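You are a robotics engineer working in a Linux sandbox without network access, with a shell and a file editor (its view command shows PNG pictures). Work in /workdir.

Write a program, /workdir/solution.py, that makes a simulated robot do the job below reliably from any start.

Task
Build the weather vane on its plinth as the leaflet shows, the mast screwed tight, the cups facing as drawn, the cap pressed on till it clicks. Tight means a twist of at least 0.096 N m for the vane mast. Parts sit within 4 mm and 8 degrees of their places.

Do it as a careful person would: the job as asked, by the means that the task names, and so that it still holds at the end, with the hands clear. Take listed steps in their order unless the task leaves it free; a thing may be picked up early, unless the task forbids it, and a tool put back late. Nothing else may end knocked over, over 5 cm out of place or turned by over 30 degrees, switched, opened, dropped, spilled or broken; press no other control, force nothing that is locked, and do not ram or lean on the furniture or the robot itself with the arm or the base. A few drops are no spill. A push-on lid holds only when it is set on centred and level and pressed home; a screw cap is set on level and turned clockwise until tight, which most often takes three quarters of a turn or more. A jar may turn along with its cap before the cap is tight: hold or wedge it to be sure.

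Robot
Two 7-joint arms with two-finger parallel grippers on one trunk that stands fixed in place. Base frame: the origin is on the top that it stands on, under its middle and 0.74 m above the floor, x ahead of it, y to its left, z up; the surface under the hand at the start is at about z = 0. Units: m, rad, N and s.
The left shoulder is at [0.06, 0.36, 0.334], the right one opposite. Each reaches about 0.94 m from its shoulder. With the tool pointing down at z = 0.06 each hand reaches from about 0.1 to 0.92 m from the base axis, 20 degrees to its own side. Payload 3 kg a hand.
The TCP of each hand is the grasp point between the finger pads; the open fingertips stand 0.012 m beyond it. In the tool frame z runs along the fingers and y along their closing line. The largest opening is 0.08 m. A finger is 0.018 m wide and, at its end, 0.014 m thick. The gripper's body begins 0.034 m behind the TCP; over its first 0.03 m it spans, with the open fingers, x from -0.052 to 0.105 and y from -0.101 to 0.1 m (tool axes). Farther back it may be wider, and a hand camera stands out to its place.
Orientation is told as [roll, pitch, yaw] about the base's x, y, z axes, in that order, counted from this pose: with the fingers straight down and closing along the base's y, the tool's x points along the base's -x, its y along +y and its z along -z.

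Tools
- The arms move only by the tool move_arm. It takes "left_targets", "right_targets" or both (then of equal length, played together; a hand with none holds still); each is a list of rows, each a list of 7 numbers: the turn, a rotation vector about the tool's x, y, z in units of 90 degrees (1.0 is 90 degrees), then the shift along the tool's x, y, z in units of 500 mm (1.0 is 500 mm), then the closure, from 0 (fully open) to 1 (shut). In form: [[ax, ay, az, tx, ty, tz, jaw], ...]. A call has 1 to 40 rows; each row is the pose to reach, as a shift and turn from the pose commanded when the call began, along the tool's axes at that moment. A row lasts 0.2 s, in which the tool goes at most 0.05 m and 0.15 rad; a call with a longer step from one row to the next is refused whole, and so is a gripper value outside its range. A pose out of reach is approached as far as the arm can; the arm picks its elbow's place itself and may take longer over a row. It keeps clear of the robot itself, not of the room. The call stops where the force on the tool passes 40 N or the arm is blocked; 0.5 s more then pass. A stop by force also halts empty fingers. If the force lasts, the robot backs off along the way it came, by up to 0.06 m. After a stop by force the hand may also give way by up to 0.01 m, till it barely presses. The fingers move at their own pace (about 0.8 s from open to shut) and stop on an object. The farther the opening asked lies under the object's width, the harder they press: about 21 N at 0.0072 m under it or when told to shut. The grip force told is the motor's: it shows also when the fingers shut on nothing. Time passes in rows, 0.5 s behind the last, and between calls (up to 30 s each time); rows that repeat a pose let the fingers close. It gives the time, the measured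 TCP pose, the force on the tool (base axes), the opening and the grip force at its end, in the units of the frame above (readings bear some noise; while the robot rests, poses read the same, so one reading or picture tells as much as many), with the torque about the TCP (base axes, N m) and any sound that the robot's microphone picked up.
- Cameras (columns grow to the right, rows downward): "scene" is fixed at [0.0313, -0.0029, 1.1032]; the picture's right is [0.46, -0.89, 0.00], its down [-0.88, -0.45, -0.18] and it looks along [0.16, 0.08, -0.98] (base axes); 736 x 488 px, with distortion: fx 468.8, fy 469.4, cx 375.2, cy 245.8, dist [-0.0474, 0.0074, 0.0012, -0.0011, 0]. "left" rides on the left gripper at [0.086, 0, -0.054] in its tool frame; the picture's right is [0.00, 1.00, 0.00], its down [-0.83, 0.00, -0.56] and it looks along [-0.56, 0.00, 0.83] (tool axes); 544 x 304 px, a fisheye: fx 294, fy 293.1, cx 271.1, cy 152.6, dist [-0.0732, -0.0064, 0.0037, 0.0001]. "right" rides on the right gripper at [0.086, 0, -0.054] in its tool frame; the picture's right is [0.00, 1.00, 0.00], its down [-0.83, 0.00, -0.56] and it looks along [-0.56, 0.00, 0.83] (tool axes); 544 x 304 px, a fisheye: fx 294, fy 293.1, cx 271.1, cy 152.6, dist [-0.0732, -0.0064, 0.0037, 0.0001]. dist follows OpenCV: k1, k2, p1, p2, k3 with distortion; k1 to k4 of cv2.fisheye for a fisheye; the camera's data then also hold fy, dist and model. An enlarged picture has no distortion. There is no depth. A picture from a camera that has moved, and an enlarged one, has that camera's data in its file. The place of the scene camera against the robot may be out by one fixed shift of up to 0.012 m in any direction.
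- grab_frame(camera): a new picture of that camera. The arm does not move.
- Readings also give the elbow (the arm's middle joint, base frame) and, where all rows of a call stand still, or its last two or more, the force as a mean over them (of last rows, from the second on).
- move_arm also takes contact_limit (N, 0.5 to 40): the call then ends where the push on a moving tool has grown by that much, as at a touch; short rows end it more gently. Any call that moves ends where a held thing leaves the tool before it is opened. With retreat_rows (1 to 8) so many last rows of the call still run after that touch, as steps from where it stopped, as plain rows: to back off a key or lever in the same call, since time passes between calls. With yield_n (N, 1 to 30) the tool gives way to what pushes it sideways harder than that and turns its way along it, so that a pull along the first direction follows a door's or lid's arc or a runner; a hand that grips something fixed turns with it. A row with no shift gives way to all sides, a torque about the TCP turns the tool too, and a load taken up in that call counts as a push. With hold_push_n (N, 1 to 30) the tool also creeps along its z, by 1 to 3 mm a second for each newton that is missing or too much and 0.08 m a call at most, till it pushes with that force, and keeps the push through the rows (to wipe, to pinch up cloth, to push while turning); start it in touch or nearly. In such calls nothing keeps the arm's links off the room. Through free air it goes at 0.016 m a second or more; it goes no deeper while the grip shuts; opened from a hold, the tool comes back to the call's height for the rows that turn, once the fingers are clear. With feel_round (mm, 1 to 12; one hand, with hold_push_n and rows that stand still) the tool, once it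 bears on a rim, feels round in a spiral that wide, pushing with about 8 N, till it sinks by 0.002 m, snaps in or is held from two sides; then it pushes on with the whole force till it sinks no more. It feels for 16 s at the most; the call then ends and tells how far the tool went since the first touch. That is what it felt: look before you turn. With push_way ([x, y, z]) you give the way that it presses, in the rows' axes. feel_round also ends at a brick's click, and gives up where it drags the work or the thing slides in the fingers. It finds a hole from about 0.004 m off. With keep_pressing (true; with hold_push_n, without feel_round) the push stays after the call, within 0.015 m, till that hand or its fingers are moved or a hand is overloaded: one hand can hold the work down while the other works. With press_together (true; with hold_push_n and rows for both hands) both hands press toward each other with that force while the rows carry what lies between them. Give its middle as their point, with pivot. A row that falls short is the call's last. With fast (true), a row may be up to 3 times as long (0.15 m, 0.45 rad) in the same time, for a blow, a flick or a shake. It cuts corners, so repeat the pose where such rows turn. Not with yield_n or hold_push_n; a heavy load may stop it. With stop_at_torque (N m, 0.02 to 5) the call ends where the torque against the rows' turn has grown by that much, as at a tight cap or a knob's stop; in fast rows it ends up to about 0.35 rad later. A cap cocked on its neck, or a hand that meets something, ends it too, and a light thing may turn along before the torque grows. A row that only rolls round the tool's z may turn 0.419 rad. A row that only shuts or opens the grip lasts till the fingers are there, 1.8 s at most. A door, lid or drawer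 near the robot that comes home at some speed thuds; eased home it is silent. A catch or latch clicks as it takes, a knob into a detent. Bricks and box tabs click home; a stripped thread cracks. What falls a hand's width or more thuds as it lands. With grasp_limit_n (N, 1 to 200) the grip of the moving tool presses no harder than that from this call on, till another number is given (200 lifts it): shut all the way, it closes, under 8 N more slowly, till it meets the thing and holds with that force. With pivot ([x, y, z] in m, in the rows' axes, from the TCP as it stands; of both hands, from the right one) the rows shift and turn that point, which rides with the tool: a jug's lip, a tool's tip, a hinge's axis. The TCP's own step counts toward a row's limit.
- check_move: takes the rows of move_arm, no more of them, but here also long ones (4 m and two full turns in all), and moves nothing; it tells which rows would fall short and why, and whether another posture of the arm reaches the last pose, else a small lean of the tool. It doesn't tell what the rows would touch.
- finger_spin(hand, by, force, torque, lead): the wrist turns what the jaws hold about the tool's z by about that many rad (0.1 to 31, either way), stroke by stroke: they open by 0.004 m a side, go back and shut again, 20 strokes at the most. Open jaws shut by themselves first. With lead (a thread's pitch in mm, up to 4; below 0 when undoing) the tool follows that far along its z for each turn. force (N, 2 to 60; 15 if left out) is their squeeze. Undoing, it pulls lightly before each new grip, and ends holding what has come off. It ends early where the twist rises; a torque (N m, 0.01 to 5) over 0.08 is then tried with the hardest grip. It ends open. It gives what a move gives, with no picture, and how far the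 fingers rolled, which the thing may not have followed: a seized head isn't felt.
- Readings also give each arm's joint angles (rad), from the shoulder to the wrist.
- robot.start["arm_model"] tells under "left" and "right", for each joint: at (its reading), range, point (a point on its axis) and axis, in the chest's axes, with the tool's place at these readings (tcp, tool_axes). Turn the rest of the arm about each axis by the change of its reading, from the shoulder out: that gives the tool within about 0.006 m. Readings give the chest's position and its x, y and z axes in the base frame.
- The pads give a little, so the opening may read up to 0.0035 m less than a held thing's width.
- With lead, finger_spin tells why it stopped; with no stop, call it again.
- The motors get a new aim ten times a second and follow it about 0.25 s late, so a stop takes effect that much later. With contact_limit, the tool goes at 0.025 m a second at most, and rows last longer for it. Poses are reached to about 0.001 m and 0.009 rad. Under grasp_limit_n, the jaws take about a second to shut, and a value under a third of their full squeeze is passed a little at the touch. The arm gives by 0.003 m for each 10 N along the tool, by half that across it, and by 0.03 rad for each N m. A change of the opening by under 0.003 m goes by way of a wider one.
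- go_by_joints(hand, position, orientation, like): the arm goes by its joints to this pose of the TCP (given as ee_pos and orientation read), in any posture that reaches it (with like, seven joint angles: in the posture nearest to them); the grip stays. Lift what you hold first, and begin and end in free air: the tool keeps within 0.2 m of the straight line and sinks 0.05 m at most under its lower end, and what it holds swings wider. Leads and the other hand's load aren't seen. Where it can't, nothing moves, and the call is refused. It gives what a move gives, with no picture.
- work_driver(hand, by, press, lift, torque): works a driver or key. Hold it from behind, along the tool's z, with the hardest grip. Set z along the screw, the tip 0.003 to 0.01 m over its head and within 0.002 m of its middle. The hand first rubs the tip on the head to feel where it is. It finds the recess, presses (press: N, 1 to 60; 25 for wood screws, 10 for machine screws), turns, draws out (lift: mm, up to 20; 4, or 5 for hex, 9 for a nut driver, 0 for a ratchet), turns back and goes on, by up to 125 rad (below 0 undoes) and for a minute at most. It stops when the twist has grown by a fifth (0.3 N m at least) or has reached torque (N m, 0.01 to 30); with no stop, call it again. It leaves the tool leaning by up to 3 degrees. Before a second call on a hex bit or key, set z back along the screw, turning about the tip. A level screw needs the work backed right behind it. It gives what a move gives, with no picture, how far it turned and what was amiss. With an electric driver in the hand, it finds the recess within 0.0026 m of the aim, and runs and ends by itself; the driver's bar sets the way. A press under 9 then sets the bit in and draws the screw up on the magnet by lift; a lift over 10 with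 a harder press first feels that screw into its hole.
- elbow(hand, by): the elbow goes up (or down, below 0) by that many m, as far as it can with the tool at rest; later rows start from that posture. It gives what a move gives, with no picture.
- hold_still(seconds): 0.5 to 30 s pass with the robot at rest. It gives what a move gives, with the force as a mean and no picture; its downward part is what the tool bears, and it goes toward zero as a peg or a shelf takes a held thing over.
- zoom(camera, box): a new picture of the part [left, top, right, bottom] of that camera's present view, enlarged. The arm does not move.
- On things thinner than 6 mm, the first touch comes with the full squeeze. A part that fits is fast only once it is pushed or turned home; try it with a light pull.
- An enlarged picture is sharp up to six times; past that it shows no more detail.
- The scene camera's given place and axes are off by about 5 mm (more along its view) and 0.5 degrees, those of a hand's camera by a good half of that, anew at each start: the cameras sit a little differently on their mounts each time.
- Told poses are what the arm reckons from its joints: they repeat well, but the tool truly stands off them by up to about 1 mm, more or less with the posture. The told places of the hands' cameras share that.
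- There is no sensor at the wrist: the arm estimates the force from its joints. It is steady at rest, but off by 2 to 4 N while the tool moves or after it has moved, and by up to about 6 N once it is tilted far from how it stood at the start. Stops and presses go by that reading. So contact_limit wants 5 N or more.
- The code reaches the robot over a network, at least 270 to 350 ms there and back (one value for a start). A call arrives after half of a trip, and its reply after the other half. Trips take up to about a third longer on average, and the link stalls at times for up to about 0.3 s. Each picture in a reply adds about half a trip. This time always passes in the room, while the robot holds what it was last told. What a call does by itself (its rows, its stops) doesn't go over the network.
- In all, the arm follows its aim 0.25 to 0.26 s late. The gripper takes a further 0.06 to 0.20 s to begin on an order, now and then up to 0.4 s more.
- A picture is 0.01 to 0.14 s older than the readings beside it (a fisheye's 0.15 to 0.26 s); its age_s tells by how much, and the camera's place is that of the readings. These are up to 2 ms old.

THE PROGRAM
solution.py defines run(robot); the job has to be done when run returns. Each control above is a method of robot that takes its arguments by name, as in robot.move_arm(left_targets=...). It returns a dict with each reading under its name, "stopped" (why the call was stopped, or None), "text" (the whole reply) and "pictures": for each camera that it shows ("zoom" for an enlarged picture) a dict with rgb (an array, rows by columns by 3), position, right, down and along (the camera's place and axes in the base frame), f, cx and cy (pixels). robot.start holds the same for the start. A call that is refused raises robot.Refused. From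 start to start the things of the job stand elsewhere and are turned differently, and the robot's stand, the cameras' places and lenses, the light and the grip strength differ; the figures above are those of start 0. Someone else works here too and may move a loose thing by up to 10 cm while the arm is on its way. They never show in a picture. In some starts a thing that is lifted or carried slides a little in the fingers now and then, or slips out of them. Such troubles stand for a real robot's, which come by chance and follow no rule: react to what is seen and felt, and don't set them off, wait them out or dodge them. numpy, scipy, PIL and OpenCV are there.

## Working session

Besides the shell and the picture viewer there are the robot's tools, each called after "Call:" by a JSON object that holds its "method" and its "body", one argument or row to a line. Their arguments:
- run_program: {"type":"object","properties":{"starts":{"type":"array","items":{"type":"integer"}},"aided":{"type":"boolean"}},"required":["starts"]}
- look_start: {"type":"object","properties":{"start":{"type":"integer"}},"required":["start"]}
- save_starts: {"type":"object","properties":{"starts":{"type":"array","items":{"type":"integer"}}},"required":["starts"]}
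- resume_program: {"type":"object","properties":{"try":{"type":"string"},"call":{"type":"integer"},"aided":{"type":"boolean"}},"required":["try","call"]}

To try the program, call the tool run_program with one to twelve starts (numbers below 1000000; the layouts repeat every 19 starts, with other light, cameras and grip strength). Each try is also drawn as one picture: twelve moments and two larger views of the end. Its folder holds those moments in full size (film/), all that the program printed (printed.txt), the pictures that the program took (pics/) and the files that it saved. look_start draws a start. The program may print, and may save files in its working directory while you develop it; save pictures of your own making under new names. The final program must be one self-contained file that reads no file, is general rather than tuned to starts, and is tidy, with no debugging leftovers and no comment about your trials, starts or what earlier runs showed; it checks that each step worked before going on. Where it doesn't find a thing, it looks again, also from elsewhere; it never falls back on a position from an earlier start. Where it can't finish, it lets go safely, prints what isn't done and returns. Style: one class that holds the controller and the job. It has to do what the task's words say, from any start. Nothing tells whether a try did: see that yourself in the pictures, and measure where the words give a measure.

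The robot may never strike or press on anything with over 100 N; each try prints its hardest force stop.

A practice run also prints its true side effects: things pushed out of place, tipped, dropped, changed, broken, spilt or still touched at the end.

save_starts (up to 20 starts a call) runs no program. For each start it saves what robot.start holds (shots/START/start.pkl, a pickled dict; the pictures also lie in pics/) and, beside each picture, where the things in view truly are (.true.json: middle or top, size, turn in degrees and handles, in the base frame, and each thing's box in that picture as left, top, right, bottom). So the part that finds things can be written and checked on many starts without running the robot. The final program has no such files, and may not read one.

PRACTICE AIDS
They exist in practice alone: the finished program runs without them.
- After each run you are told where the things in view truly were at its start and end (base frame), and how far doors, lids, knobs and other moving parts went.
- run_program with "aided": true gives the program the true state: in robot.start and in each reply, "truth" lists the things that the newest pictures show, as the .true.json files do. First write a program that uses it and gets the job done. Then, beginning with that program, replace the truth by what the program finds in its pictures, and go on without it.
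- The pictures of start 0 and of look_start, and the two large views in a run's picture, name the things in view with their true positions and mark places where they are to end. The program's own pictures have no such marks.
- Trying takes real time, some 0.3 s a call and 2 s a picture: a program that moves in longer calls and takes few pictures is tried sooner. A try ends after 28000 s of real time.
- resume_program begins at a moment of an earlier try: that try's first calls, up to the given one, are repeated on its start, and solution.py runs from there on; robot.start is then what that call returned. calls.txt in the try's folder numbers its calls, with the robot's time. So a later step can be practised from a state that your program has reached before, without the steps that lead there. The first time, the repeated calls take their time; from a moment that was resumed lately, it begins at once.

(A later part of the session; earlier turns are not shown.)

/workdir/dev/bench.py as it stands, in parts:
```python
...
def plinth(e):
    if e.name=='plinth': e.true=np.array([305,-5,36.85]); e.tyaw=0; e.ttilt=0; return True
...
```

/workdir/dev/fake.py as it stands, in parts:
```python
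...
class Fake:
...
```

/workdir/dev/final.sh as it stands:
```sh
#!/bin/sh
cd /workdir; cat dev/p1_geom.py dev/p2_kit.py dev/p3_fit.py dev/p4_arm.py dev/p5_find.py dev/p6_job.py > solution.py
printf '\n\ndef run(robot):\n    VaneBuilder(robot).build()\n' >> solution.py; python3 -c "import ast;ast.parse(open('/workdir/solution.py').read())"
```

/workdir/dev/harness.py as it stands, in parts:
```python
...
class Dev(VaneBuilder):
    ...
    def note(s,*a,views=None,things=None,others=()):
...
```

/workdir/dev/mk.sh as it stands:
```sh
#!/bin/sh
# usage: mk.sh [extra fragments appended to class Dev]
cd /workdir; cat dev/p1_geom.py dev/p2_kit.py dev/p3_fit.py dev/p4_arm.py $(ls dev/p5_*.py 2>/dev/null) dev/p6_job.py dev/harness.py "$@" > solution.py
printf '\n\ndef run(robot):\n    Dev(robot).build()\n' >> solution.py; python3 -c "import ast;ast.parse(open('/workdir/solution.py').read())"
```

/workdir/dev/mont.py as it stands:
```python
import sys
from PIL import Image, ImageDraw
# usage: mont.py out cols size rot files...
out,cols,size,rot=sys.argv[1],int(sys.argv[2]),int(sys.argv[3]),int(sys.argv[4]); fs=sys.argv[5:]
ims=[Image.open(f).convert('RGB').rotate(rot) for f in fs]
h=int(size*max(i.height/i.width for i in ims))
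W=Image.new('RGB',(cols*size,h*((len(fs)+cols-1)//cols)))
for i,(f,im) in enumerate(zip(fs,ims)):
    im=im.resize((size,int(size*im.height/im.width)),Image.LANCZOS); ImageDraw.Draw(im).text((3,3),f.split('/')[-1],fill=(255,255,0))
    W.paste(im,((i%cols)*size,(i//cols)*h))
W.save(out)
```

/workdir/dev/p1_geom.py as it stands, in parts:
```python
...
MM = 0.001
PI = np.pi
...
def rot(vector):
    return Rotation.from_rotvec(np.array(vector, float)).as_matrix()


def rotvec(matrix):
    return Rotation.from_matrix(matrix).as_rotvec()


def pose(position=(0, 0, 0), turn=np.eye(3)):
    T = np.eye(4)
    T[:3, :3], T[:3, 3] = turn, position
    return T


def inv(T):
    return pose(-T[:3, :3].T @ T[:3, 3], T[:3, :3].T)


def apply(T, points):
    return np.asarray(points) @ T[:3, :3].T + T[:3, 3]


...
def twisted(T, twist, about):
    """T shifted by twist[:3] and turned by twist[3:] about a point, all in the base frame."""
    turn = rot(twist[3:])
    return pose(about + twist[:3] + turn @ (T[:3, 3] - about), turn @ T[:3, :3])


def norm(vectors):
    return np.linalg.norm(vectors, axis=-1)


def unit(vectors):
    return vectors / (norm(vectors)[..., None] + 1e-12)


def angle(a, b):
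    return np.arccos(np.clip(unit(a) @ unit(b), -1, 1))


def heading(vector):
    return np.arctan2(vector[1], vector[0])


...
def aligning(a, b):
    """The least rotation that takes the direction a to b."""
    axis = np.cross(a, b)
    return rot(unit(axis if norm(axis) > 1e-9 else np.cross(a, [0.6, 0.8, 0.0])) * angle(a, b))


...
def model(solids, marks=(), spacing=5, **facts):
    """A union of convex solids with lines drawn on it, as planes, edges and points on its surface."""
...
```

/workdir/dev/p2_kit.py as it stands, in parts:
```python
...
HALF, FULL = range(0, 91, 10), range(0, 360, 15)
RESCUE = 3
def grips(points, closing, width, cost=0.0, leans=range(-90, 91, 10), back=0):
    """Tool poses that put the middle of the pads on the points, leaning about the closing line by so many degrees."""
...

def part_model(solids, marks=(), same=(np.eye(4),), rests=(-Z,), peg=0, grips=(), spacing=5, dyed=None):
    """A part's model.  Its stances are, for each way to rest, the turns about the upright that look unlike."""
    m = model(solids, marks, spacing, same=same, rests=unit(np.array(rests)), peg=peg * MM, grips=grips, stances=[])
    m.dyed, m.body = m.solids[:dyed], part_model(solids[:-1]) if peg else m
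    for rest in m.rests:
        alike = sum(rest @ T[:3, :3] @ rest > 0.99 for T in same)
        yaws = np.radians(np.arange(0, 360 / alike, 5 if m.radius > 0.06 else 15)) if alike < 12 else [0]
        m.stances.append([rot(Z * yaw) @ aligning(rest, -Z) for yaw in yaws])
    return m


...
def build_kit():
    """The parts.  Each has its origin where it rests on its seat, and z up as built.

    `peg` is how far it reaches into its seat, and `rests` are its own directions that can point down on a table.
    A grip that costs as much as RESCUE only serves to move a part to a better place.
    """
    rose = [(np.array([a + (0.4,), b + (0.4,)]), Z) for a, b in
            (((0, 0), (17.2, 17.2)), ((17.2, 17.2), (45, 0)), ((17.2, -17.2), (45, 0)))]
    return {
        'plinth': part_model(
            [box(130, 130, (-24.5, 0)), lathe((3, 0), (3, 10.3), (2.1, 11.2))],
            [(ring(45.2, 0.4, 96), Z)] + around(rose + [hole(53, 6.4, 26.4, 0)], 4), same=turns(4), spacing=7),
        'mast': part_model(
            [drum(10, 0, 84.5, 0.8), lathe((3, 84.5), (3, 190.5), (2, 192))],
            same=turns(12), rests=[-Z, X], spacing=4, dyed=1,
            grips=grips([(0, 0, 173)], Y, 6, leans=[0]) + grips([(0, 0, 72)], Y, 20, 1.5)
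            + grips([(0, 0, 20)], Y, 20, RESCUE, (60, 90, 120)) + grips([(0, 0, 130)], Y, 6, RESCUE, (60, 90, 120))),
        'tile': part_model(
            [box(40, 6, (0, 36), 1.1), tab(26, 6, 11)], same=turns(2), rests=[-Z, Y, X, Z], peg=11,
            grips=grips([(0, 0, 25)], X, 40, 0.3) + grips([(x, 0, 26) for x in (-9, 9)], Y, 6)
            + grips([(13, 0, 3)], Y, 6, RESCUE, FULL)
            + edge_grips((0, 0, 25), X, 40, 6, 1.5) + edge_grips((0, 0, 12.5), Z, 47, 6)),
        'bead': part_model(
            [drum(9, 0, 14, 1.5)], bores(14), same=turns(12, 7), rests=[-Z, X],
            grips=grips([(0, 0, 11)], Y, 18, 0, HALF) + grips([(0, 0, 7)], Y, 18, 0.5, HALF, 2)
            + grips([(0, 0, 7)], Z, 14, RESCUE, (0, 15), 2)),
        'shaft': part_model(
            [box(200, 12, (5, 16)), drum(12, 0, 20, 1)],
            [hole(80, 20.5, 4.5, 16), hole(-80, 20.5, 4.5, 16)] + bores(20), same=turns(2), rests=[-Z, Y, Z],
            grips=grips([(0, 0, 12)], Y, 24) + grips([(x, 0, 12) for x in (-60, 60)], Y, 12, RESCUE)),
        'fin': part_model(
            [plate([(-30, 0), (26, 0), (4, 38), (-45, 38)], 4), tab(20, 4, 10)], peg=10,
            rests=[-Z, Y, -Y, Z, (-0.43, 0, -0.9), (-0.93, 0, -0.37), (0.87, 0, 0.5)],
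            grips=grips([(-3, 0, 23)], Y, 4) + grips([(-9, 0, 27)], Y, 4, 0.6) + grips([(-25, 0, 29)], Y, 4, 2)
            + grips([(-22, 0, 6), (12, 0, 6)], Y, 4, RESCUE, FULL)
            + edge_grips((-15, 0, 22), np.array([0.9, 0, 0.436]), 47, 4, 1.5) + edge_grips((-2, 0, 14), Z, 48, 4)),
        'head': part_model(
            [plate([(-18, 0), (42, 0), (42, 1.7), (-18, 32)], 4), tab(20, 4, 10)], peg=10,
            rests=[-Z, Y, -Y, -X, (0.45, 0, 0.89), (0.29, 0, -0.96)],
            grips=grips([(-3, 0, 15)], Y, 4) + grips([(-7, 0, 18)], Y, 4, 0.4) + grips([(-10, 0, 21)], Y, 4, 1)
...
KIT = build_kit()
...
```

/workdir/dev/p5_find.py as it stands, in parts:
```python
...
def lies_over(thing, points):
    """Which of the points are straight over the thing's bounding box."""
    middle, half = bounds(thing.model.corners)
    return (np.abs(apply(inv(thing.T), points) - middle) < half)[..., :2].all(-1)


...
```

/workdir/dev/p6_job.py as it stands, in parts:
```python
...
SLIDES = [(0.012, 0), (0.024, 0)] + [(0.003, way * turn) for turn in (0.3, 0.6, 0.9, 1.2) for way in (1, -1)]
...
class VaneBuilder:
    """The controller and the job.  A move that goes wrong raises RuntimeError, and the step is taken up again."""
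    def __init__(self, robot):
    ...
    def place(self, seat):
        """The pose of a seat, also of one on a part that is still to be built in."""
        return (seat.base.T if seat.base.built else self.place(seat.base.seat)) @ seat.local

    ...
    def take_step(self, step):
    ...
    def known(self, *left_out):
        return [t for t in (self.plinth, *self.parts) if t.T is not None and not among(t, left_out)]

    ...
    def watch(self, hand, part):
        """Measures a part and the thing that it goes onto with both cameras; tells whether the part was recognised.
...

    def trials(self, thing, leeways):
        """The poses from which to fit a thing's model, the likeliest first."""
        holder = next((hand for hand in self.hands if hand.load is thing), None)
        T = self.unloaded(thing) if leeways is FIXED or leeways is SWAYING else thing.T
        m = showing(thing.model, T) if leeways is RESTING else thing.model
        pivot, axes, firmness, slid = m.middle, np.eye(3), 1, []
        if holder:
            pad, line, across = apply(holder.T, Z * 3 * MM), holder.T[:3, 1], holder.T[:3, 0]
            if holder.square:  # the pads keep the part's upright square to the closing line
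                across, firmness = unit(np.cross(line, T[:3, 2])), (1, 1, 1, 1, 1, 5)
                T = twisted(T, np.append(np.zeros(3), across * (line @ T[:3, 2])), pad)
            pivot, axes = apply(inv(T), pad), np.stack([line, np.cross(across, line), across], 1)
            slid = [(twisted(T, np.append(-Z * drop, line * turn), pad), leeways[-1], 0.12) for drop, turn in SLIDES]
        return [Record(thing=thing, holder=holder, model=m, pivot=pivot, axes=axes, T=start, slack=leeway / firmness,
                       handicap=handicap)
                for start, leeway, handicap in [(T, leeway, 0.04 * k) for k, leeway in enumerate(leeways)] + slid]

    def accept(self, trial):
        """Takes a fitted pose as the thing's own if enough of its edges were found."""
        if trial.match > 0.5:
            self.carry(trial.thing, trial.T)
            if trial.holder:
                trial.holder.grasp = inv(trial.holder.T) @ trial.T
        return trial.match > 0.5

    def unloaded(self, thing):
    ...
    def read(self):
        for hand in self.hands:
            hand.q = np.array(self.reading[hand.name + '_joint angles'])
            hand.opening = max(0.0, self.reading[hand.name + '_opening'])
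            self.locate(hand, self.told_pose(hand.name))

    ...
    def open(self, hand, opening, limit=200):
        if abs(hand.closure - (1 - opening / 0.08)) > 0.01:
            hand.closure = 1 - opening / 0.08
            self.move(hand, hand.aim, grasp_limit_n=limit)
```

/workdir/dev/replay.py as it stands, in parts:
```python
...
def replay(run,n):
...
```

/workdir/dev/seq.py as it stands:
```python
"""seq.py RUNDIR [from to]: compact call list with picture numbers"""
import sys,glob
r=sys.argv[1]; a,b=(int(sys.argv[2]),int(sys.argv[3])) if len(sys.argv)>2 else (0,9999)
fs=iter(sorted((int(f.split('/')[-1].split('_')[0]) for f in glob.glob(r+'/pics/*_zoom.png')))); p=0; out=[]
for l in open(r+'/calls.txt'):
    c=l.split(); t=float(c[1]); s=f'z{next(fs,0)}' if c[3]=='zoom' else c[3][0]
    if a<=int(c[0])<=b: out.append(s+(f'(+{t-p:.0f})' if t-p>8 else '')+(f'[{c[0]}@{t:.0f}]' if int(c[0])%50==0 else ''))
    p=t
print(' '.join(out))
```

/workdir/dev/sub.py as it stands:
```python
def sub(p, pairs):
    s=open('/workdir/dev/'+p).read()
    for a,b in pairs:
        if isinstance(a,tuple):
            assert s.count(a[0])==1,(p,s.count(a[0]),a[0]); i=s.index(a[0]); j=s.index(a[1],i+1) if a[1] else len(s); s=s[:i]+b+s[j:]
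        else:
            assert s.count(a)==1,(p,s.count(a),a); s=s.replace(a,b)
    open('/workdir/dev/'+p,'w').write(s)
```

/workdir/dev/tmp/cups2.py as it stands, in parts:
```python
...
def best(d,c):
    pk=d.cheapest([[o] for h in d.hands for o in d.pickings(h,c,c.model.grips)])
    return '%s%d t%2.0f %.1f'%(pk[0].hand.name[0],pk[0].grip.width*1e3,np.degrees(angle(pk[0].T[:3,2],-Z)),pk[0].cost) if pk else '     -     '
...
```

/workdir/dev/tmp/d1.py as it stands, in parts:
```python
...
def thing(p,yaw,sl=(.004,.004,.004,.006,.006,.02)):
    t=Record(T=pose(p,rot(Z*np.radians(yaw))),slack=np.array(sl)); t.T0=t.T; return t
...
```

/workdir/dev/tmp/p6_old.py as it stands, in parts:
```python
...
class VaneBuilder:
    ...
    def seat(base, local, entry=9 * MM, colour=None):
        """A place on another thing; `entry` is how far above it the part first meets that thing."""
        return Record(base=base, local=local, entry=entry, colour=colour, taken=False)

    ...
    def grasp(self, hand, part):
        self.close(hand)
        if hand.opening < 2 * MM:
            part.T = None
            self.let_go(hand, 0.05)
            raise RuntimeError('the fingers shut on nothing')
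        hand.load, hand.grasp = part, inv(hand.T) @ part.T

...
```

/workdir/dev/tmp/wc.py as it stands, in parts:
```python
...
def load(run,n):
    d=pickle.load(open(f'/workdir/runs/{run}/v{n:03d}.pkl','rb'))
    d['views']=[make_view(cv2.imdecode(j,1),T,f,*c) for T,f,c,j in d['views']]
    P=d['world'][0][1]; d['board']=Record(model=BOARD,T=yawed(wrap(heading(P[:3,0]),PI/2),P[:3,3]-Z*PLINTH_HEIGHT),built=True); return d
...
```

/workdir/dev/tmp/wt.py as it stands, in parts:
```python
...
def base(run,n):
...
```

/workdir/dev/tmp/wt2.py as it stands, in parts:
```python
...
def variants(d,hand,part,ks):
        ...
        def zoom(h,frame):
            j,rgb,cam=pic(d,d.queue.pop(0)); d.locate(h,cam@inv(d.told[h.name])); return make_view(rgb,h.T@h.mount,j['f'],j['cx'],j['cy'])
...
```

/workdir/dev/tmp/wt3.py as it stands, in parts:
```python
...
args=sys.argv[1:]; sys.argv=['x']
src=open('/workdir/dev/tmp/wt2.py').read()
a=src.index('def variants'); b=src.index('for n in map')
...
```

```bash
cd /workdir && cat dev/replay.py | cut -c1-260; echo ----; cat dev/tmp/wt2.py | cut -c1-260
```

```text
"""replays the first survey of a recorded try offline, then goes on kinematically"""
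import sys
__name__='x'; exec(open('/workdir/dev/fake.py').read())
class Rep(Off):
    live=True
    def zoom(s,hand,frame):
        if not s.live: return Record()
        f=s.files.pop(0)[:-5]; j=json.load(open(f+'.json')); rgb=np.array(Image.open(f+'.png').convert('RGB'))
        cam=pose(j['position'],rot(rotvec(np.stack([j['right'],j['down'],j['along']],1))))
        return make_view(rgb,cam@inv(s.told[hand.name])@hand.mount,j['f'],j['cx'],j['cy'])
    def calibrate(s,hand):
        hand.T=s.true_T(hand); Dev.calibrate(s,hand)
    def true_T(s,hand):
        j=json.load(open(s.files[0]))
        return pose(j['position'],rot(rotvec(np.stack([j['right'],j['down'],j['along']],1))))@inv(s.told[hand.name])
    def look_closer(s,*a): pass
    def survey(s):
        if s.live: Dev.survey(s); s.live=False
        s.unsure=False
def replay(run,n):
    os.makedirs(f'/tmp/w{n}',exist_ok=True); os.chdir(f'/tmp/w{n}'); r=Fake(n); d=Rep(r); d.dir=f'/workdir/runs/{run}_start{n}'; d.files=sorted(__import__('glob').glob(d.dir+'/pics/*_zoom.json'),key=lambda f:int(os.path.basename(f).split('_')[0])); d.told={h.n
    f=f'/tmp/rep_{run}_{n}.pkl'
    if os.path.exists(f):
        st=pickle.load(open(f,'rb')); d.live=False; d.unsure=False
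        for t,T in zip((d.plinth,d.board,*d.parts),st.pop('T')): t.T=T
        vars(d).update(st)
    else:
        d.survey(); pickle.dump(dict(T=[t.T for t in(d.plinth,d.board,*d.parts)],**{k:getattr(d,k) for k in('walls','free','fixtures','pins')}),open(f,'wb'))
    return d
def allok(opts):
    ok=[]
    for o in opts:
        while o.checks and np.isfinite(o.cost): o.cost+=o.checks.pop()(o)
        if np.isfinite(o.cost): ok.append(o)
    return ok
----
import sys,re,subprocess,copy
sys.argv=['x']+sys.argv[1:]
exec(open('/workdir/dev/tmp/wt.py').read())
def seqs(run,n):
    t=subprocess.run(['python3','/workdir/dev/seq.py',f'/workdir/runs/{run}_start{n}'],capture_output=True,text=True).stdout
    t=re.sub(r'\[.*?\]|\(.*?\)','',t)
    for m in re.finditer(r'z\d+ m m m z(\d+) ((?:[gm] )+)((?:z\d+ z\d+ m )+)',t):
        yield int(m[1]),[tuple(map(int,p)) for p in re.findall(r'z(\d+) z(\d+)',m[3])]
def grasp_of(d,hand,kins,names):
    d.queue=[kins]; v=d.zoom(hand,None); res=[]
    for name in names:
        m=KIT[name]
        for g in m.grips:
            if g.cost>=RESCUE or g.T[1,1]+g.T[0,1]*.1+g.T[2,1]*.01<-2: continue
            hand.opening=g.width; th=Record(model=m,T=hand.T@inv(g.T))
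            pts,px,nr=edge_points(v,th,d.hand_models()[:0],count=120)
            if len(pts)<20: continue
            res.append((edge_strength(v,px,nr,5).max(1).mean(),name,g,th))
    res.sort(key=lambda r:-r[0]); out=[]
    for s,name,g,th in res[:25]:
        hand.opening=g.width; th.slack=slack(1.5,3,3); fit([Record(**vars(v))],[th],d.hand_models())
        out.append((th.match*min(1,len(edge_points(v,th,d.hand_models())[0])/150),name,g,th))
    return max(out,key=lambda r:r[0])
def measure2(self, views, thing, leeways, anchors):
    trials, best = self.trials(thing, leeways), None
    leeway = trials[0].slack
    for trial in trials:
        if best and best.score > 0.93 - 2.6 * trial.handicap: break
        trial.views = [Record(**vars(view)) for view in views]
        an=[Record(**{**vars(a),'slack':a.slack/8}) for a in anchors]
        fit(trial.views, [trial,*an], self.hand_models() + self.known(thing,*(a.thing for a in anchors)))
        trial.score, trial.slack = trial.match - trial.handicap, leeway
        best = best if best and best.score >= trial.score else trial
    return best
def variants(d,hand,part,ks):
    bs=part.seat.base; out=[]; saved=[(t,t.T) for t in d.known()]; g0=hand.grasp
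    for var in range(4):
        for t,T in saved: t.T=T
        hand.grasp=g0
        d.queue=list(ks); views=[d.zoom(h,None) for h in(hand,hand.other)]; views[1].slack=slack(1,0.14,0.14)
        lower=d.measure(views,bs,SWAYING if bs.spins else FIXED); d.accept(lower)
        views=lower.views; s0=views[1].slack
        views[1].slack=s0/(2,6,1,2)[var]
        upper=d.measure(views,part,HELD) if var<2 else measure2(d,views,part,HELD,[lower])
        views=upper.views; views[1].slack=s0
        fit(views,[lower,upper],d.hand_models()+d.known(bs,part),search=False)
        rel=inv(lower.T@part.seat.local)@upper.T
        out.append((lower.match,upper.match,apply(rel,-Z*part.model.peg)*1e3))
        if var==2: keep=lower,upper
    d.accept(keep[0]); d.accept(keep[1]); return out
for n in map(int,sys.argv[1:]):
    order=['mast','tile','bead','shaft','fin','spacer','cross','cup','cap']; at=0; rows=[]
    for kins,pairs in seqs('024',n):
        d=base('024',n); d.queue=[]
        def zoom(h,frame):
            j,rgb,cam=pic(d,d.queue.pop(0)); d.locate(h,cam@inv(d.told[h.name])); return make_view(rgb,h.T@h.mount,j['f'],j['cx'],j['cy'])
        d.zoom=zoom
        c1,c2=pic(d,pairs[0][0])[2],pic(d,pairs[0][1])[2]; hand=d.hands[int(c1[1,3]<c2[1,3])]; hand.other.opening=.08
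        names=order[at:at+3]; names+=['head']*('fin' in names)
        s,name,g,th=grasp_of(d,hand,kins,names)
        if s<.6: print(n,kins,'?',name,round(s,2)); continue
        for step in d.steps:
            if any(p.name==name for p in step): break
            for p in step: p.T=d.place(p.seat); p.built=True
        for p in d.parts:
            if not p.built: p.T=None
        part=next(p for p in step if p.name==name); hand.opening=g.width; hand.load=part; hand.square=name!='cup' and abs(g.T[2,1])<.01
        tool=pic(d,pairs[0][0])[2]@inv(d.told[hand.name]); gr=inv(hand.T)@th.T
        best=min(((p.seat,same) for p in step if p.name==name for same in part.model.same),key=lambda x:norm((d.place(x[0])-tool@gr@x[1])[:2,3])+.05*norm(rotvec((inv(d.place(x[0]))@tool@gr@x[1])[:3,:3])))
        part.seat=best[0]; hand.grasp=gr@best[1]; part.T=tool@hand.grasp; off=inv(d.place(part.seat))@part.T
        if norm(off[:2,3])>.012 or norm(rotvec(off[:3,:3]))>.3: print(n,kins,'off',name); continue
        at=order.index('fin' if name=='head' else name)
        for ks in pairs[:4]:
            o=variants(d,hand,part,ks); rows.append((name,o))
            print(n,ks[0],name,' | '.join('%.2f %.2f'%x[:2] for x in o),' d01',(o[0][2]-o[2][2]).round(1),'d12',(o[1][2]-o[2][2]).round(1),flush=True)
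    print('MEAN',np.mean([[x[:2] for x in o] for _,o in rows],0).round(3).tolist(),'low',np.sum([[x[1]<.5 for x in o] for _,o in rows],0))
```

```bash
cd /workdir && cp dev/p6_job.py dev/bak/p6_job_c11.py && cp dev/p2_kit.py dev/bak/p2_kit_c11.py && cat dev/scat.py | cut -c1-330; cat dev/tmp/wt.py | cut -c1-300 | head -30; python3 - <<'EOF'
exec(open('/workdir/dev/sub.py').read())
sub('p2_kit.py',[
('''def part_model(solids, marks=(), same=(np.eye(4),), rests=(-Z,), peg=0, grips=(), spacing=5, dyed=None):
    """A part's model.  Its stances are, for each way to rest, the turns about the upright that look unlike."""
    m = model(solids, marks, spacing, same=same, rests=unit(np.array(rests)), peg=peg * MM, grips=grips, stances=[])
    m.dyed, m.body = m.solids[:dyed], part_model(solids[:-1]) if peg else m
''','''def part_model(solids, marks=(), same=(np.eye(4),), mimics=(), rests=(-Z,), peg=0, grips=(), spacing=5, dyed=None):
    """A part's model.  Its stances are, for each way to rest, the turns about the upright that look unlike."""
    m = model(solids, marks, spacing, same=same, rests=unit(np.array(rests)), peg=peg * MM, grips=grips, stances=[])
    m.mimics, m.dyed, m.body = mimics, m.solids[:dyed], part_model(solids[:-1]) if peg else m
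'''),
('''    `peg` is how far it reaches into its seat, and `rests` are its own directions that can point down on a table.
''','''    `peg` is how far it reaches into its seat, `rests` are its own directions that can point down on a table, and
    `mimics` are poses that are easily taken for its own.
'''),
('''rests=[-Z, Y, X, Z], peg=11,
''','''rests=[-Z, Y, X, Z], peg=11,
            mimics=[twisted(np.eye(4), np.append(np.zeros(3), Y * k * PI / 2), Z * 18 * MM) for k in (1, -1, 2)],
'''),
('''grips([(x, 0, 12) for x in (-60, 60)], Y, 12, RESCUE)),
''','''grips([(x, 0, 12) for x in (-60, 60)], Y, 12, RESCUE)
            + grips([(x, 0, 10.5) for x in (40, 62, 93)], Z, 11, 2, FULL)),
''')])
sub('p6_job.py',[
('''        trials, best = self.trials(thing, leeways), None
''','''        trials, best = self.trials(thing, leeways, thing.model.mimics if len(views) > 1 else ()), None
'''),
('''    def trials(self, thing, leeways):
''','''    def trials(self, thing, leeways, mimics):
'''),
('''        return [Record(thing=thing, holder=holder, model=m, pivot=pivot, axes=axes, T=start, slack=leeway / firmness,
                       handicap=handicap)
                for start, leeway, handicap in [(T, leeway, 0.04 * k) for k, leeway in enumerate(leeways)] + slid]
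''','''        starts = [(T, leeway, 0.04 * k) for k, leeway in enumerate(leeways)]
        starts[2:2] = [(T @ mimic, leeways[1], 0.04) for mimic in mimics]
        return [Record(thing=thing, holder=holder, model=m, pivot=pivot, axes=axes, T=start, slack=leeway / firmness,
                       handicap=handicap) for start, leeway, handicap in starts + slid]
'''),
('''                trial.holder.grasp = inv(trial.holder.T) @ trial.T
''','''                trial.holder.grasp = inv(trial.holder.T) @ trial.T
                trial.holder.square &= abs(trial.holder.grasp[1, 2]) < 0.5
''')])
EOF
grep -n -A8 "^def twisted" dev/p1_geom.py
```

```text
    # ---- scatter test (practice only)
    def build(s):
        rnd=np.random.default_rng(int(abs(s.robot.start['left_ee_pos'][0])*1e4)); s.step_name='mast'
        s.survey(); by=lambda n:[p for p in s.parts if p.name==n]
        todo=[*rnd.choice(by('cup'),3,replace=False),*rnd.choice(by('tile'),2,replace=False),*by('fin'),*by('head'),*rnd.choice(by('bead')+by('spacer')+by('cap'),2,replace=False)]
        todo+=[by(rnd.choice(['shaft','cross','mast']))[0]]
        for part in todo:
            try:
                o=s.cheapest([[o] for h in s.hands for o in s.pickings(h,part,[g for g in part.model.grips if g.cost<3],s.surroundings(part))])[0]
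                s.pick(o); h=o.hand
                for _ in range(30):
                    p=s.plinth.T[:3,3]+[rnd.uniform(-0.04,0.09),h.side*rnd.uniform(0.05,0.3),rnd.uniform(0.1,0.2)+0.12*(part.name=='mast')]
                    T=pose(p,rot(rnd.normal(0,[.15,.15,.6]))@h.T[:3,:3]); q,c=inverse(h.arm,T)
                    if np.isfinite(c[0]) and s.gaps(h,q,s.hand_boxes(h),s.surroundings(part))[0]>0.02: break
                s.travel(h,T,q[0]); s.note('## drop',part.colour,part.name,(part.T[:3,3]/MM).round())
                h.load=None; s.open(h,min(0.08,h.opening+0.012)); part.T=None
            except (RuntimeError,s.robot.Refused,TypeError) as e:
                s.note('!!',e)
                for h in s.hands: s.back_off(h); h.load=None
        sets=[]
        for k in range(4):
            s.truth=(); vs=s.overview(k==0)
            sets.append(dict(views=[(v.T,v.f,v.centre,cv2.imencode('.png',v.rgb)[1]) for v in vs],hands=[(h.T,h.opening) for h in s.hands],truth=s.truth))
        pickle.dump(dict(sets=sets,plinth=s.plinth.T,board=s.board.T,parts=[(p.name,p.colour,p.T) for p in s.parts]),open('scatter.pkl','wb'))
        s.unsure=True; s.save()
"""replays recorded watch pictures"""
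import sys,glob
exec(open('/workdir/dev/replay.py').read())
def base(run,n):
    f=f'/tmp/wt_{run}_{n}.pkl'
    if not os.path.exists(f):
        g=f'/tmp/rep_{run}_{n}.pkl'
        if os.path.exists(g): os.remove(g)
        d=replay(run,n); pickle.dump([h.mount for h in d.hands],open(f,'wb'))
    d=replay(run,n)
    for h,m in zip(d.hands,pickle.load(open(f,'rb'))): h.mount=m
    return d
def pic(d,k):
    f=f'{d.dir}/pics/{k:03d}_zoom'; j=json.load(open(f+'.json')); rgb=np.array(Image.open(f+'.png').convert('RGB'))
    return j,rgb,pose(j['position'],rot(rotvec(np.stack([j['right'],j['down'],j['along']],1))))
def setup(run,n,hn,name,colour,kins,width,yawk=None):
    d=base(run,n); hand=d.hands[hn]; d.queue=[]
    def zoom(h,frame):
        j,rgb,cam=pic(d,d.queue.pop(0)); d.locate(h,cam@inv(d.told[h.name])); return make_view(rgb,h.T@h.mount,j['f'],j['cx'],j['cy'])
    d.zoom=zoom
    for step in d.steps:
        if any(p.name==name for p in step): break
        for p in step: p.T=d.place(p.seat); p.built=True
    for p in d.parts:
        if not p.built: p.T=None
    part=next(p for p in step if p.name==name and p.colour==colour)
    hand.opening=width; hand.other.opening=0.08
    d.queue=[kins]; v=zoom(hand,None); best=None
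    for g in part.model.grips:
        if abs(g.width-width)>0.0025: continue
54:def twisted(T, twist, about):
55-    """T shifted by twist[:3] and turned by twist[3:] about a point, all in the base frame."""
56-    turn = rot(twist[3:])
57-    return pose(about + twist[:3] + turn @ (T[:3, 3] - about), turn @ T[:3, :3])
58-
59-
60-def norm(vectors):
61-    return np.linalg.norm(vectors, axis=-1)
62-
```

```bash
cd /workdir && ls shots | tr '\n' ' '; cat > dev/tmp/wt4.py <<'EOF'
import sys
args=sys.argv[1:]; sys.argv=['x']; RUN=args.pop(0)
src=open('/workdir/dev/tmp/wt2.py').read()
a=src.index('def variants'); b=src.index('for n in map')
new='''def variants(d,hand,part,ks):
    if part.name!='tile': return [(1,1,np.zeros(3))]*4
    d.queue=list(ks); got=[]; tr=d.trials
    d.look=lambda h,*a: d.zoom(h,None)
    def trials(thing,*a):
        t=tr(thing,*a)
        if thing is part: got.append(t)
        return t
    d.trials=trials; T0=part.T
    c=time.process_time(); VaneBuilder.watch(d,hand,part); del d.trials; c=time.process_time()-c
    print(ks[0],part.name,' | '.join(' '.join('%.2f'%(t.score+t.handicap) for t in g if hasattr(t,'score')) for g in got),'turned %.0f'%np.degrees(norm(rotvec((inv(T0)@part.T)[:3,:3]))),'cpu %.1f'%c,flush=True)
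    hand.grasp=inv(hand.T)@T0 if norm(rotvec((inv(T0)@part.T)[:3,:3]))>1 else hand.grasp
    return [(1,1,np.zeros(3))]*4
'''
tail=src[b:].replace('sys.argv[1:]','args').replace("'024'","RUN").replace("pairs[:4]","pairs[:5]").replace("        d=base(RUN,n); d.queue=[]","        if at>1: break\n        d=base(RUN,n); d.queue=[]")
tail='\n'.join(l for l in tail.split('\n') if not l.startswith(('            print(n,ks[0]','    print(\'MEAN')))
exec(src[:a]+new+tail)
EOF
rm -f /tmp/wt_029* /tmp/rep_029*; (timeout 500 python3 dev/tmp/wt4.py 029 110 > /tmp/a.txt 2>&1 &) ; timeout 500 python3 dev/tmp/wt4.py 024 106 107 109 111 > /tmp/b.txt 2>&1; cat /tmp/a.txt; cat /tmp/b.txt | cut -c1-150
```

```text
0 1 10 100 104 107 108 109 11 110 112 113 12 13 14 15 16 17 18 2 3 4 5 6 7 8 9 Traceback (most recent call last):
  File "/workdir/dev/tmp/wt4.py", line 21, in <module>
    exec(src[:a]+new+tail)
    ~~~~^^^^^^^^^^^^^^^^^^
  File "<string>", line 52, in <module>
  File "<string>", line 9, in base
  File "<string>", line 21, in replay
  File "<string>", line 8, in __init__
FileNotFoundError: [Errno 2] No such file or directory: '/workdir/shots/106/start.pkl'
```

```bash
cd /workdir && timeout 500 python3 dev/tmp/wt4.py 024 107 109 112 113 > /tmp/b.txt 2>&1; cat /tmp/a.txt; echo; cat /tmp/b.txt | cut -c1-150
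```

```text
148 tile 0.92 | 0.87 turned 2 cpu 0.8
151 tile 0.93 | 0.91 turned 2 cpu 0.9
154 tile 0.91 | 0.92 turned 1 cpu 0.8
157 tile 0.88 | 0.89 turned 1 cpu 0.8
160 tile 0.84 | 0.87 turned 0 cpu 0.7
235 tile 0.50 0.37 0.96 turned 78 cpu 0.9
239 tile 0.43 0.65 0.80 0.50 0.52 turned 1 cpu 1.6
242 tile 0.88 turned 0 cpu 0.6
245 tile 0.93 turned 0 cpu 0.5
248 tile 0.93 turned 0 cpu 0.6
314 tile 0.92 turned 1 cpu 0.4
317 tile 0.90 turned 1 cpu 0.5
320 tile 0.98 turned 1 cpu 0.4
323 tile 0.95 turned 1 cpu 0.4
346 tile 0.82 0.82 0.42 0.43 0.88 | 0.81 0.80 0.39 0.39 0.88 turned 180 cpu 2.8
350 tile 0.91 | 0.91 turned 180 cpu 1.2
353 tile 0.28 0.22 0.28 0.35 0.39 0.40 0.42 0.25 0.39 0.26 0.24 0.37 0.30 0.38 0.32 | 0.28 0.22 0.30 0.37 0.34 0.39 0.36 0.17 0.33 0.29 0.21 0.38 0.26 0.38 0.29 turned 180 cpu 6.3
356 tile 0.38 0.53 0.44 0.41 0.47 0.78 | 0.36 0.46 0.45 0.35 0.39 0.86 turned 179 cpu 2.9

196 tile 0.90 turned 7 cpu 0.8
199 tile 0.91 turned 3 cpu 0.5
202 tile 0.86 turned 1 cpu 0.6
205 tile 0.88 turned 0 cpu 0.5
226 tile 0.97 turned 2 cpu 0.7
229 tile 0.95 turned 2 cpu 0.7
232 tile 0.82 0.84 0.42 0.51 0.55 | 0.82 0.82 0.43 0.48 0.60 turned 0 cpu 2.8
236 tile 0.85 | 0.74 0.74 0.58 0.65 0.59 turned 0 cpu 1.6
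107 318 off tile
107 374 off tile
429 tile 0.94 turned 1 cpu 0.6
432 tile 0.92 turned 1 cpu 0.4
435 tile 0.95 turned 1 cpu 0.5
438 tile 0.79 0.78 0.57 0.64 0.54 | 0.75 0.78 0.70 0.57 0.53 turned 2 cpu 2.2
124 tile 0.93 turned 6 cpu 0.4
127 tile 0.84 turned 1 cpu 0.5
130 tile 0.88 turned 1 cpu 0.5
133 tile 0.90 turned 1 cpu 0.4
153 tile 0.52 0.72 0.61 0.55 0.60 | 0.53 0.72 0.54 0.55 0.60 turned 15 cpu 2.5
156 tile 0.96 turned 0 cpu 0.6
159 tile 0.90 turned 0 cpu 0.5
162 tile 0.94 turned 1 cpu 0.4
181 tile 0.60 0.46 0.61 0.63 0.50 0.47 0.51 0.89 turned 16 cpu 1.9
184 tile 0.84 | 0.83 turned 1 cpu 0.7
187 tile 0.89 turned 3 cpu 0.4
190 tile 0.89 turned 2 cpu 0.4
193 tile 0.92 turned 2 cpu 0.5
218 tile 0.43 0.69 0.40 0.45 0.43 | 0.40 0.68 0.47 0.56 0.44 turned 16 cpu 2.2
221 tile 0.89 turned 1 cpu 0.4
224 tile 0.90 turned 0 cpu 0.4
227 tile 0.84 turned 1 cpu 0.4
159 tile 0.96 turned 7 cpu 0.5
162 tile 0.96 turned 1 cpu 0.4
165 tile 0.91 turned 0 cpu 0.4
169 tile 0.92 turned 0 cpu 0.4
189 tile 0.98 turned 1 cpu 0.5
192 tile 0.91 turned 1 cpu 0.4
196 tile 0.94 turned 0 cpu 0.4
199 tile 0.88 | 0.86 turned 0 cpu 0.6
217 tile 0.92 turned 0 cpu 0.5
220 tile 0.92 turned 1 cpu 0.5
223 tile 0.92 turned 0 cpu 0.4
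226 tile 0.76 0.70 0.62 0.35 0.50 | 0.73 0.72 0.62 0.43 0.49 turned 0 cpu 1.7
248 tile 0.98 turned 0 cpu 0.5
251 tile 0.94 turned 0 cpu 0.4
254 tile 0.81 0.87 | 0.95 turned 0 cpu 0.8
257 tile 0.96 | 0.71 0.87 turned 2 cpu 0.9
138 tile 0.95 turned 7 cpu 0.4
187 tile 0.88 turned 0 cpu 0.4
191 tile 0.89 turned 0 cpu 0.4
194 tile 0.91 turned 0 cpu 0.4
197 tile 0.87 | 0.93 turned 0 cpu 0.6
216 tile 0.98 turned 0 cpu 0.4
219 tile 0.98 turned 1 cpu 0.3
222 tile 0.95 turned 0 cpu 0.4
226 tile 0.93 | 0.71 0.94 turned 1 cpu 0.7
113 241 off tile
```

```bash
cd /workdir && P=runs/029_start110/pics; python3 dev/mont.py /tmp/m.png 5 310 0 $(for n in 340 346 347 350 351 353 354 356 357 361; do ls $P/${n}_*.png; done)
```

```text
(no output)
```

View /tmp/m.png

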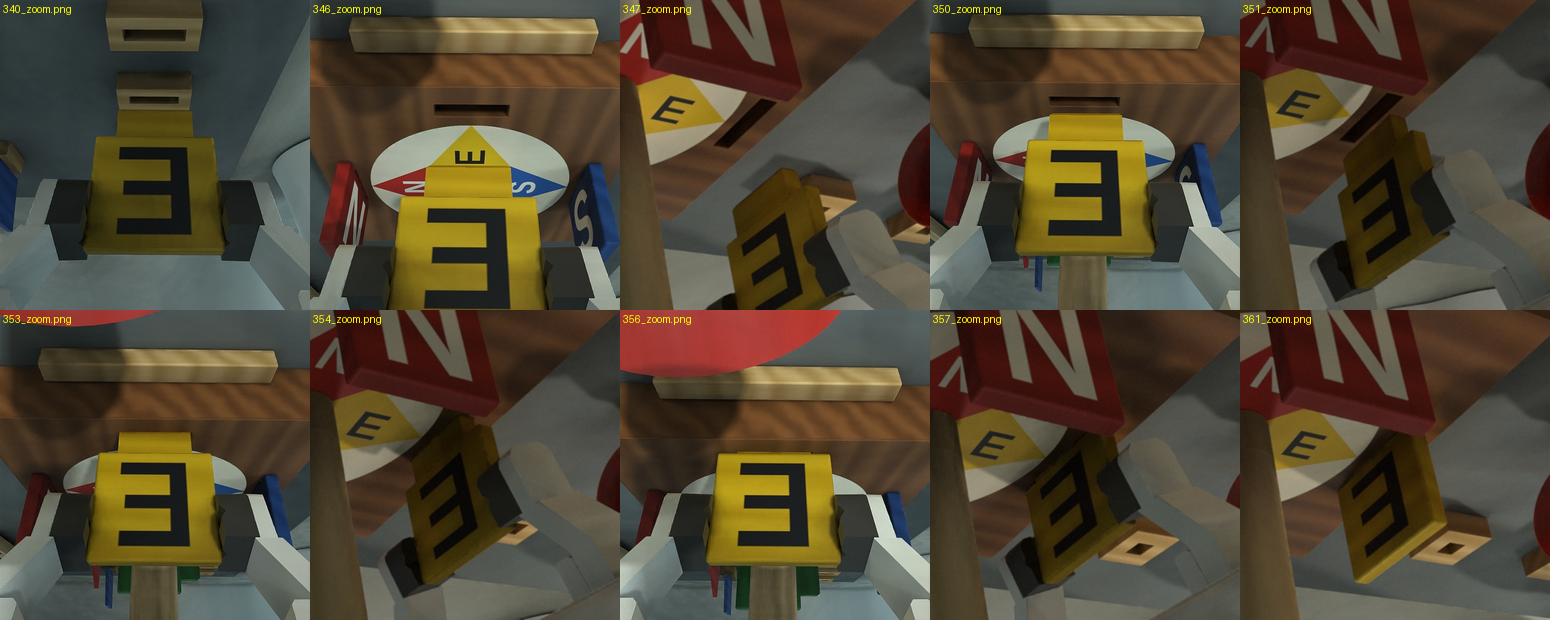

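```bash
cd /workdir && python3 - <<'EOF'
exec(open('/workdir/dev/sub.py').read())
sub('p6_job.py',[
('''            if best and best.score > 0.93 - 2.6 * trial.handicap:
''','''            if best and best.score > trial.enough:
'''),
('''        """The poses from which to fit a thing's model, the likeliest first."""
''','''        """The poses from which to fit a thing's model, the likeliest first, each with the score that spares it."""
'''),
('''            slid = [(twisted(T, np.append(-Z * drop, line * turn), pad), leeways[-1], 0.12) for drop, turn in SLIDES]
        starts = [(T, leeway, 0.04 * k) for k, leeway in enumerate(leeways)]
        starts[2:2] = [(T @ mimic, leeways[1], 0.04) for mimic in mimics]
        return [Record(thing=thing, holder=holder, model=m, pivot=pivot, axes=axes, T=start, slack=leeway / firmness,
                       handicap=handicap) for start, leeway, handicap in starts + slid]
''','''            slid = [twisted(T, np.append(-Z * drop, line * turn), pad) for drop, turn in SLIDES]
        starts = [(T, leeway, 0.04 * k, 0.93 - 0.104 * k) for k, leeway in enumerate(leeways)]
        starts += [(T @ mimic, leeways[1], 0.2, 0.7) for mimic in mimics]
        starts += [(start, leeways[-1], 0.12, 0.62) for start in slid]
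        return [Record(thing=thing, holder=holder, model=m, pivot=pivot, axes=axes, T=start, slack=leeway / firmness,
                       handicap=handicap, enough=enough) for start, leeway, handicap, enough in starts]
''')])
EOF
cat > dev/tmp/rests.py <<'EOF'
"""for each part and rest: can the planner get it built? usage: rests.py layout names..."""
import sys,io,contextlib
args=sys.argv[1:]
exec(open('/workdir/dev/replay.py').read())
os.chdir('/tmp')
class A(Off):
    def go_to(s,o):
        s.robot.width=o.grip.width; Dev.go_to(s,o)
        if o.seat: s.moves.append(('' if o.part is s.target else o.part.name+':')+('b' if o.seat.base is s.board else 'S')+'%.0f'%np.degrees(angle(o.T[:3,2],-Z))+('d%.0f'%(o.drop/MM) if o.drop else ''))
        if len(s.moves)>6: raise StopIteration
    def true_up(s,*a): pass
    def tighten(s,*a): pass
    def press_home(s,*a): pass
    def survey(s):
        if s.plinth.T is None: super().survey()
        s.unsure=False
n=int(args[0]); N=int(os.environ.get('N',3)); rnd=np.random.default_rng(n)
only=os.environ.get('REST')
for name in args[1:]:
    for r,rest in enumerate(KIT[name].rests):
        if only and str(r) not in only: continue
        out=[]
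        for rep in range(N):
            d=A(Fake(n)); d.moves=[]; d.target=None; d.survey(); c=time.process_time()
            for step in d.steps:
                if any(p.name==name for p in step): break
                for p in step: p.T=d.place(p.seat); p.built=True
            part=[p for p in step if p.name==name][0]; d.target=part; m=part.model
            for p in step:
                if p is not part: p.T=d.place(p.seat); p.built=True
            for p in d.parts: p.handy=True
            pts=np.concatenate([apply(t.T,t.model.points) for t in d.known(part)]+[d.fixtures[:,:3]]); home=part.T[:3,3]; pts=pts[pts[:,2]<0.07]
            for _ in range(500):
                turn=rot(Z*(rnd.uniform(-PI,PI) if m.radius<.06 else heading(part.T[:3,0])+rnd.normal(0,.4)))@aligning(rest,-Z); place=home*(1,1,0)+Z*d.floor+rnd.normal(0,.04,3)*(1,1,0)
                T=pose(place-turn@m.middle-Z*((m.corners-m.middle)@turn[2]).min(),turn)
                if lies_over(d.board,apply(T,m.corners)).all() and cdist(apply(T,m.points)[:,:2],pts[:,:2]).min()>.005: break
            part.T=T
            with contextlib.redirect_stdout(io.StringIO()):
                try: d.take_step(step)
                except (RuntimeError,StopIteration) as e: d.moves.append('FAIL')
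            out.append(' '.join(d.moves)+' (%.0fs)'%(time.process_time()-c))
        print(name,rest.round(1),' | '.join(out),flush=True)
EOF
(N=6 REST=1 timeout 280 python3 dev/tmp/rests.py 4 shaft > /tmp/a.txt 2>&1; N=6 REST=1 timeout 280 python3 dev/tmp/rests.py 0 shaft >> /tmp/a.txt 2>&1 ) & N=3 timeout 400 python3 dev/tmp/rests.py 4 tile bead spacer cap > /tmp/b.txt 2>&1; wait; cat /tmp/a.txt /tmp/b.txt
```

```text
shaft [0. 1. 0.] S90 (2s) | b15 b30 b15 S90 (27s) | b0 S90 (11s) | b15 S90 (10s) | b30 spacer:b30 b30 b0 S90 (42s) | b15 b30 b15 S90 (30s)
shaft [0. 1. 0.] S90 (4s) | S90 (3s) | S90 (2s) | S90 (2s) | S90 (3s) | S90 (3s)
tile [-0. -0. -1.] S40 (4s) | S20 (2s) | S40 (4s)
tile [0. 1. 0.] b0 b70 S40 (61s) | b0 b50 S40 (40s) | b45 S20 (27s)
tile [1. 0. 0.] b45 b40 S20 (27s) | b30 b40 S20 (23s) | b60 S20 (7s)
tile [0. 0. 1.] b45 b50 S20 (51s) | b45 b45 b45 b10 S40 (83s) | b30 b0 S40 (41s)
bead [-0. -0. -1.] S10d64 (3s) | S20d64 (4s) | S10d64 (4s)
```

```bash
cd /workdir && cat > dev/tmp/fresh.py <<'EOF'
    # ---- begin afresh in the middle of a try (practice only)
    def resume(s,robot):
        class P:
            def __getattr__(p,k): return getattr(robot,k)
        p=P(); p.start=pickle.load(open(f'/workdir/shots/{START}/start.pkl','rb'))
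        VaneBuilder.__init__(s,p); s.reading=robot.start; s.read()
        for h in s.hands: h.aim=h.T; h.closure=round(1-h.opening/0.08,2)
        s.step_name='mast'; s.survey(); s.note('built',[q.name for q in s.parts if q.built])
        for q in s.parts: q.handy=True
        s.steps=s.steps[1:LAST]
    def true_up(s,*a): pass
EOF
printf 'START=118; LAST=5\n' > dev/tmp/cfg.py; sh dev/mk.sh dev/tmp/fresh.py dev/tmp/cfg.py; sed -n 275,279p runs/029_start118/calls.txt; (N=2 timeout 1500 python3 dev/tmp/rests.py 4 spacer cap fin head cup > /tmp/c.txt 2>&1 &)
```

```text
275 655.8 s go_by_joints
276 658.4 s go_by_joints
277 661.8 s go_by_joints
278 662.1 s zoom
279 662.6 s zoom
```

Call:
{"method": "save_starts", "body": {
  "starts": [118]
}}

```text
shots/118: start.pkl, pics/000_scene.true.json, pics/000_right.true.json, pics/000_left.true.json
```

Call:
{"method": "resume_program", "body": {
  "try": "029_start118",
  "call": 277,
  "aided": true
}}

```text
start 118: the program crashed; ended at 929 s after 104 calls; force stops 0; side effects: none; picture: runs/031_start118/film.png
truly, at the start (base frame, m): north tile middle [0.245, 0.265, 0.044], turned 0.0 degrees; east tile middle [0.245, 0.165, 0.044], turned 0.0 degrees; south tile middle [0.245, 0.315, 0.044], turned 0.0 degrees; west tile middle [0.245, 0.215, 0.044], turned 0.0 degrees; bearing bead middle [0.47, 0.07, 0.026], turned -90.0 degrees; arrow shaft middle [0.455, 0.255, 0.029], turned -90.0 degrees; arrow head middle [0.36, 0.173, 0.041], turned -90.0 degrees; tail fin middle [0.36, 0.315, 0.044], turned -90.0 degrees; spacer tube middle [0.47, 0.005, 0.04], turned -90.0 degrees; rotor cross middle [0.405, -0.295, 0.03], turned -45.0 degrees; wind cup middle [0.256, -0.263, 0.047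], turned 61.0 degrees; wind cup middle [0.416, -0.069, 0.047], turned 64.0 degrees; wind cup middle [0.385, -0.148, 0.047], turned -138.0 degrees; wind cup middle [0.263, -0.334, 0.033], turned -7.0 degrees; vane mast middle [0.47, -0.14, 0.115], turned -90.0 degrees; spindle cap middle [0.47, -0.065, 0.028], turned -90.0 degrees
truly, at the end (base frame, m): north tile middle [0.358, -0.006, 0.056], turned -90.0 degrees; east tile middle [0.305, -0.058, 0.056], turned 0.0 degrees; south tile middle [0.252, -0.005, 0.056], turned -91.0 degrees; west tile middle [0.305, 0.048, 0.056], turned -1.0 degrees; bearing bead middle [0.305, -0.005, 0.136], turned -153.0 degrees; arrow shaft middle [0.437, 0.257, 0.03], turned -92.0 degrees; arrow head middle [0.36, 0.173, 0.041], turned -90.0 degrees; tail fin middle [0.36, 0.315, 0.044], turned -90.0 degrees; spacer tube middle [0.47, 0.005, 0.04], turned -90.0 degrees; rotor cross middle [0.405, -0.295, 0.03], turned -45.0 degrees; wind cup middle [0.256, -0.263, 0.047], turned 61.0 degrees; wind cup middle [0.416, -0.069, 0.047], turned 64.0 degrees; wind cup middle [0.385, -0.148, 0.047], turned -138.0 degrees; wind cup middle [0.313, -0.375, 0.033], turned 54.0 degrees; vane mast middle [0.305, -0.005, 0.14], turned -57.0 degrees; spindle cap middle [0.302, 0.356, 0.028], turned -104.0 degrees
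Traceback (most recent call last):
  File "solution.py", line 2000, in run
    Dev(robot).build()
    ~~~~~~~~~~~~~~~~^^
  File "solution.py", line 892, in build
    self.take_step(steps[0])
    ~~~~~~~~~~~~~~^^^^^^^^^^
  File "solution.py", line 907, in take_step
    if self.advance(step):
       ~~~~~~~~~~~~^^^^^^
  File "solution.py", line 1913, in advance
    try: return super().advance(step)
                ~~~~~~~~~~~~~~~^^^^^^
  File "solution.py", line 932, in advance
    self.pick(self.next_pick(waiting))
              ~~~~~~~~~~~~~~^^^^^^^^^
  File "solution.py", line 947, in next_pick
    part.handy = self.will_be_handy(part, part.T)
                 ~~~~~~~~~~~~~~~~~~^^^^^^^^^^^^^^
  File "solution.py", line 1272, in will_be_handy
    turn = next(k for k, step in enumerate(self.steps) if among(part, step))
StopIteration
```

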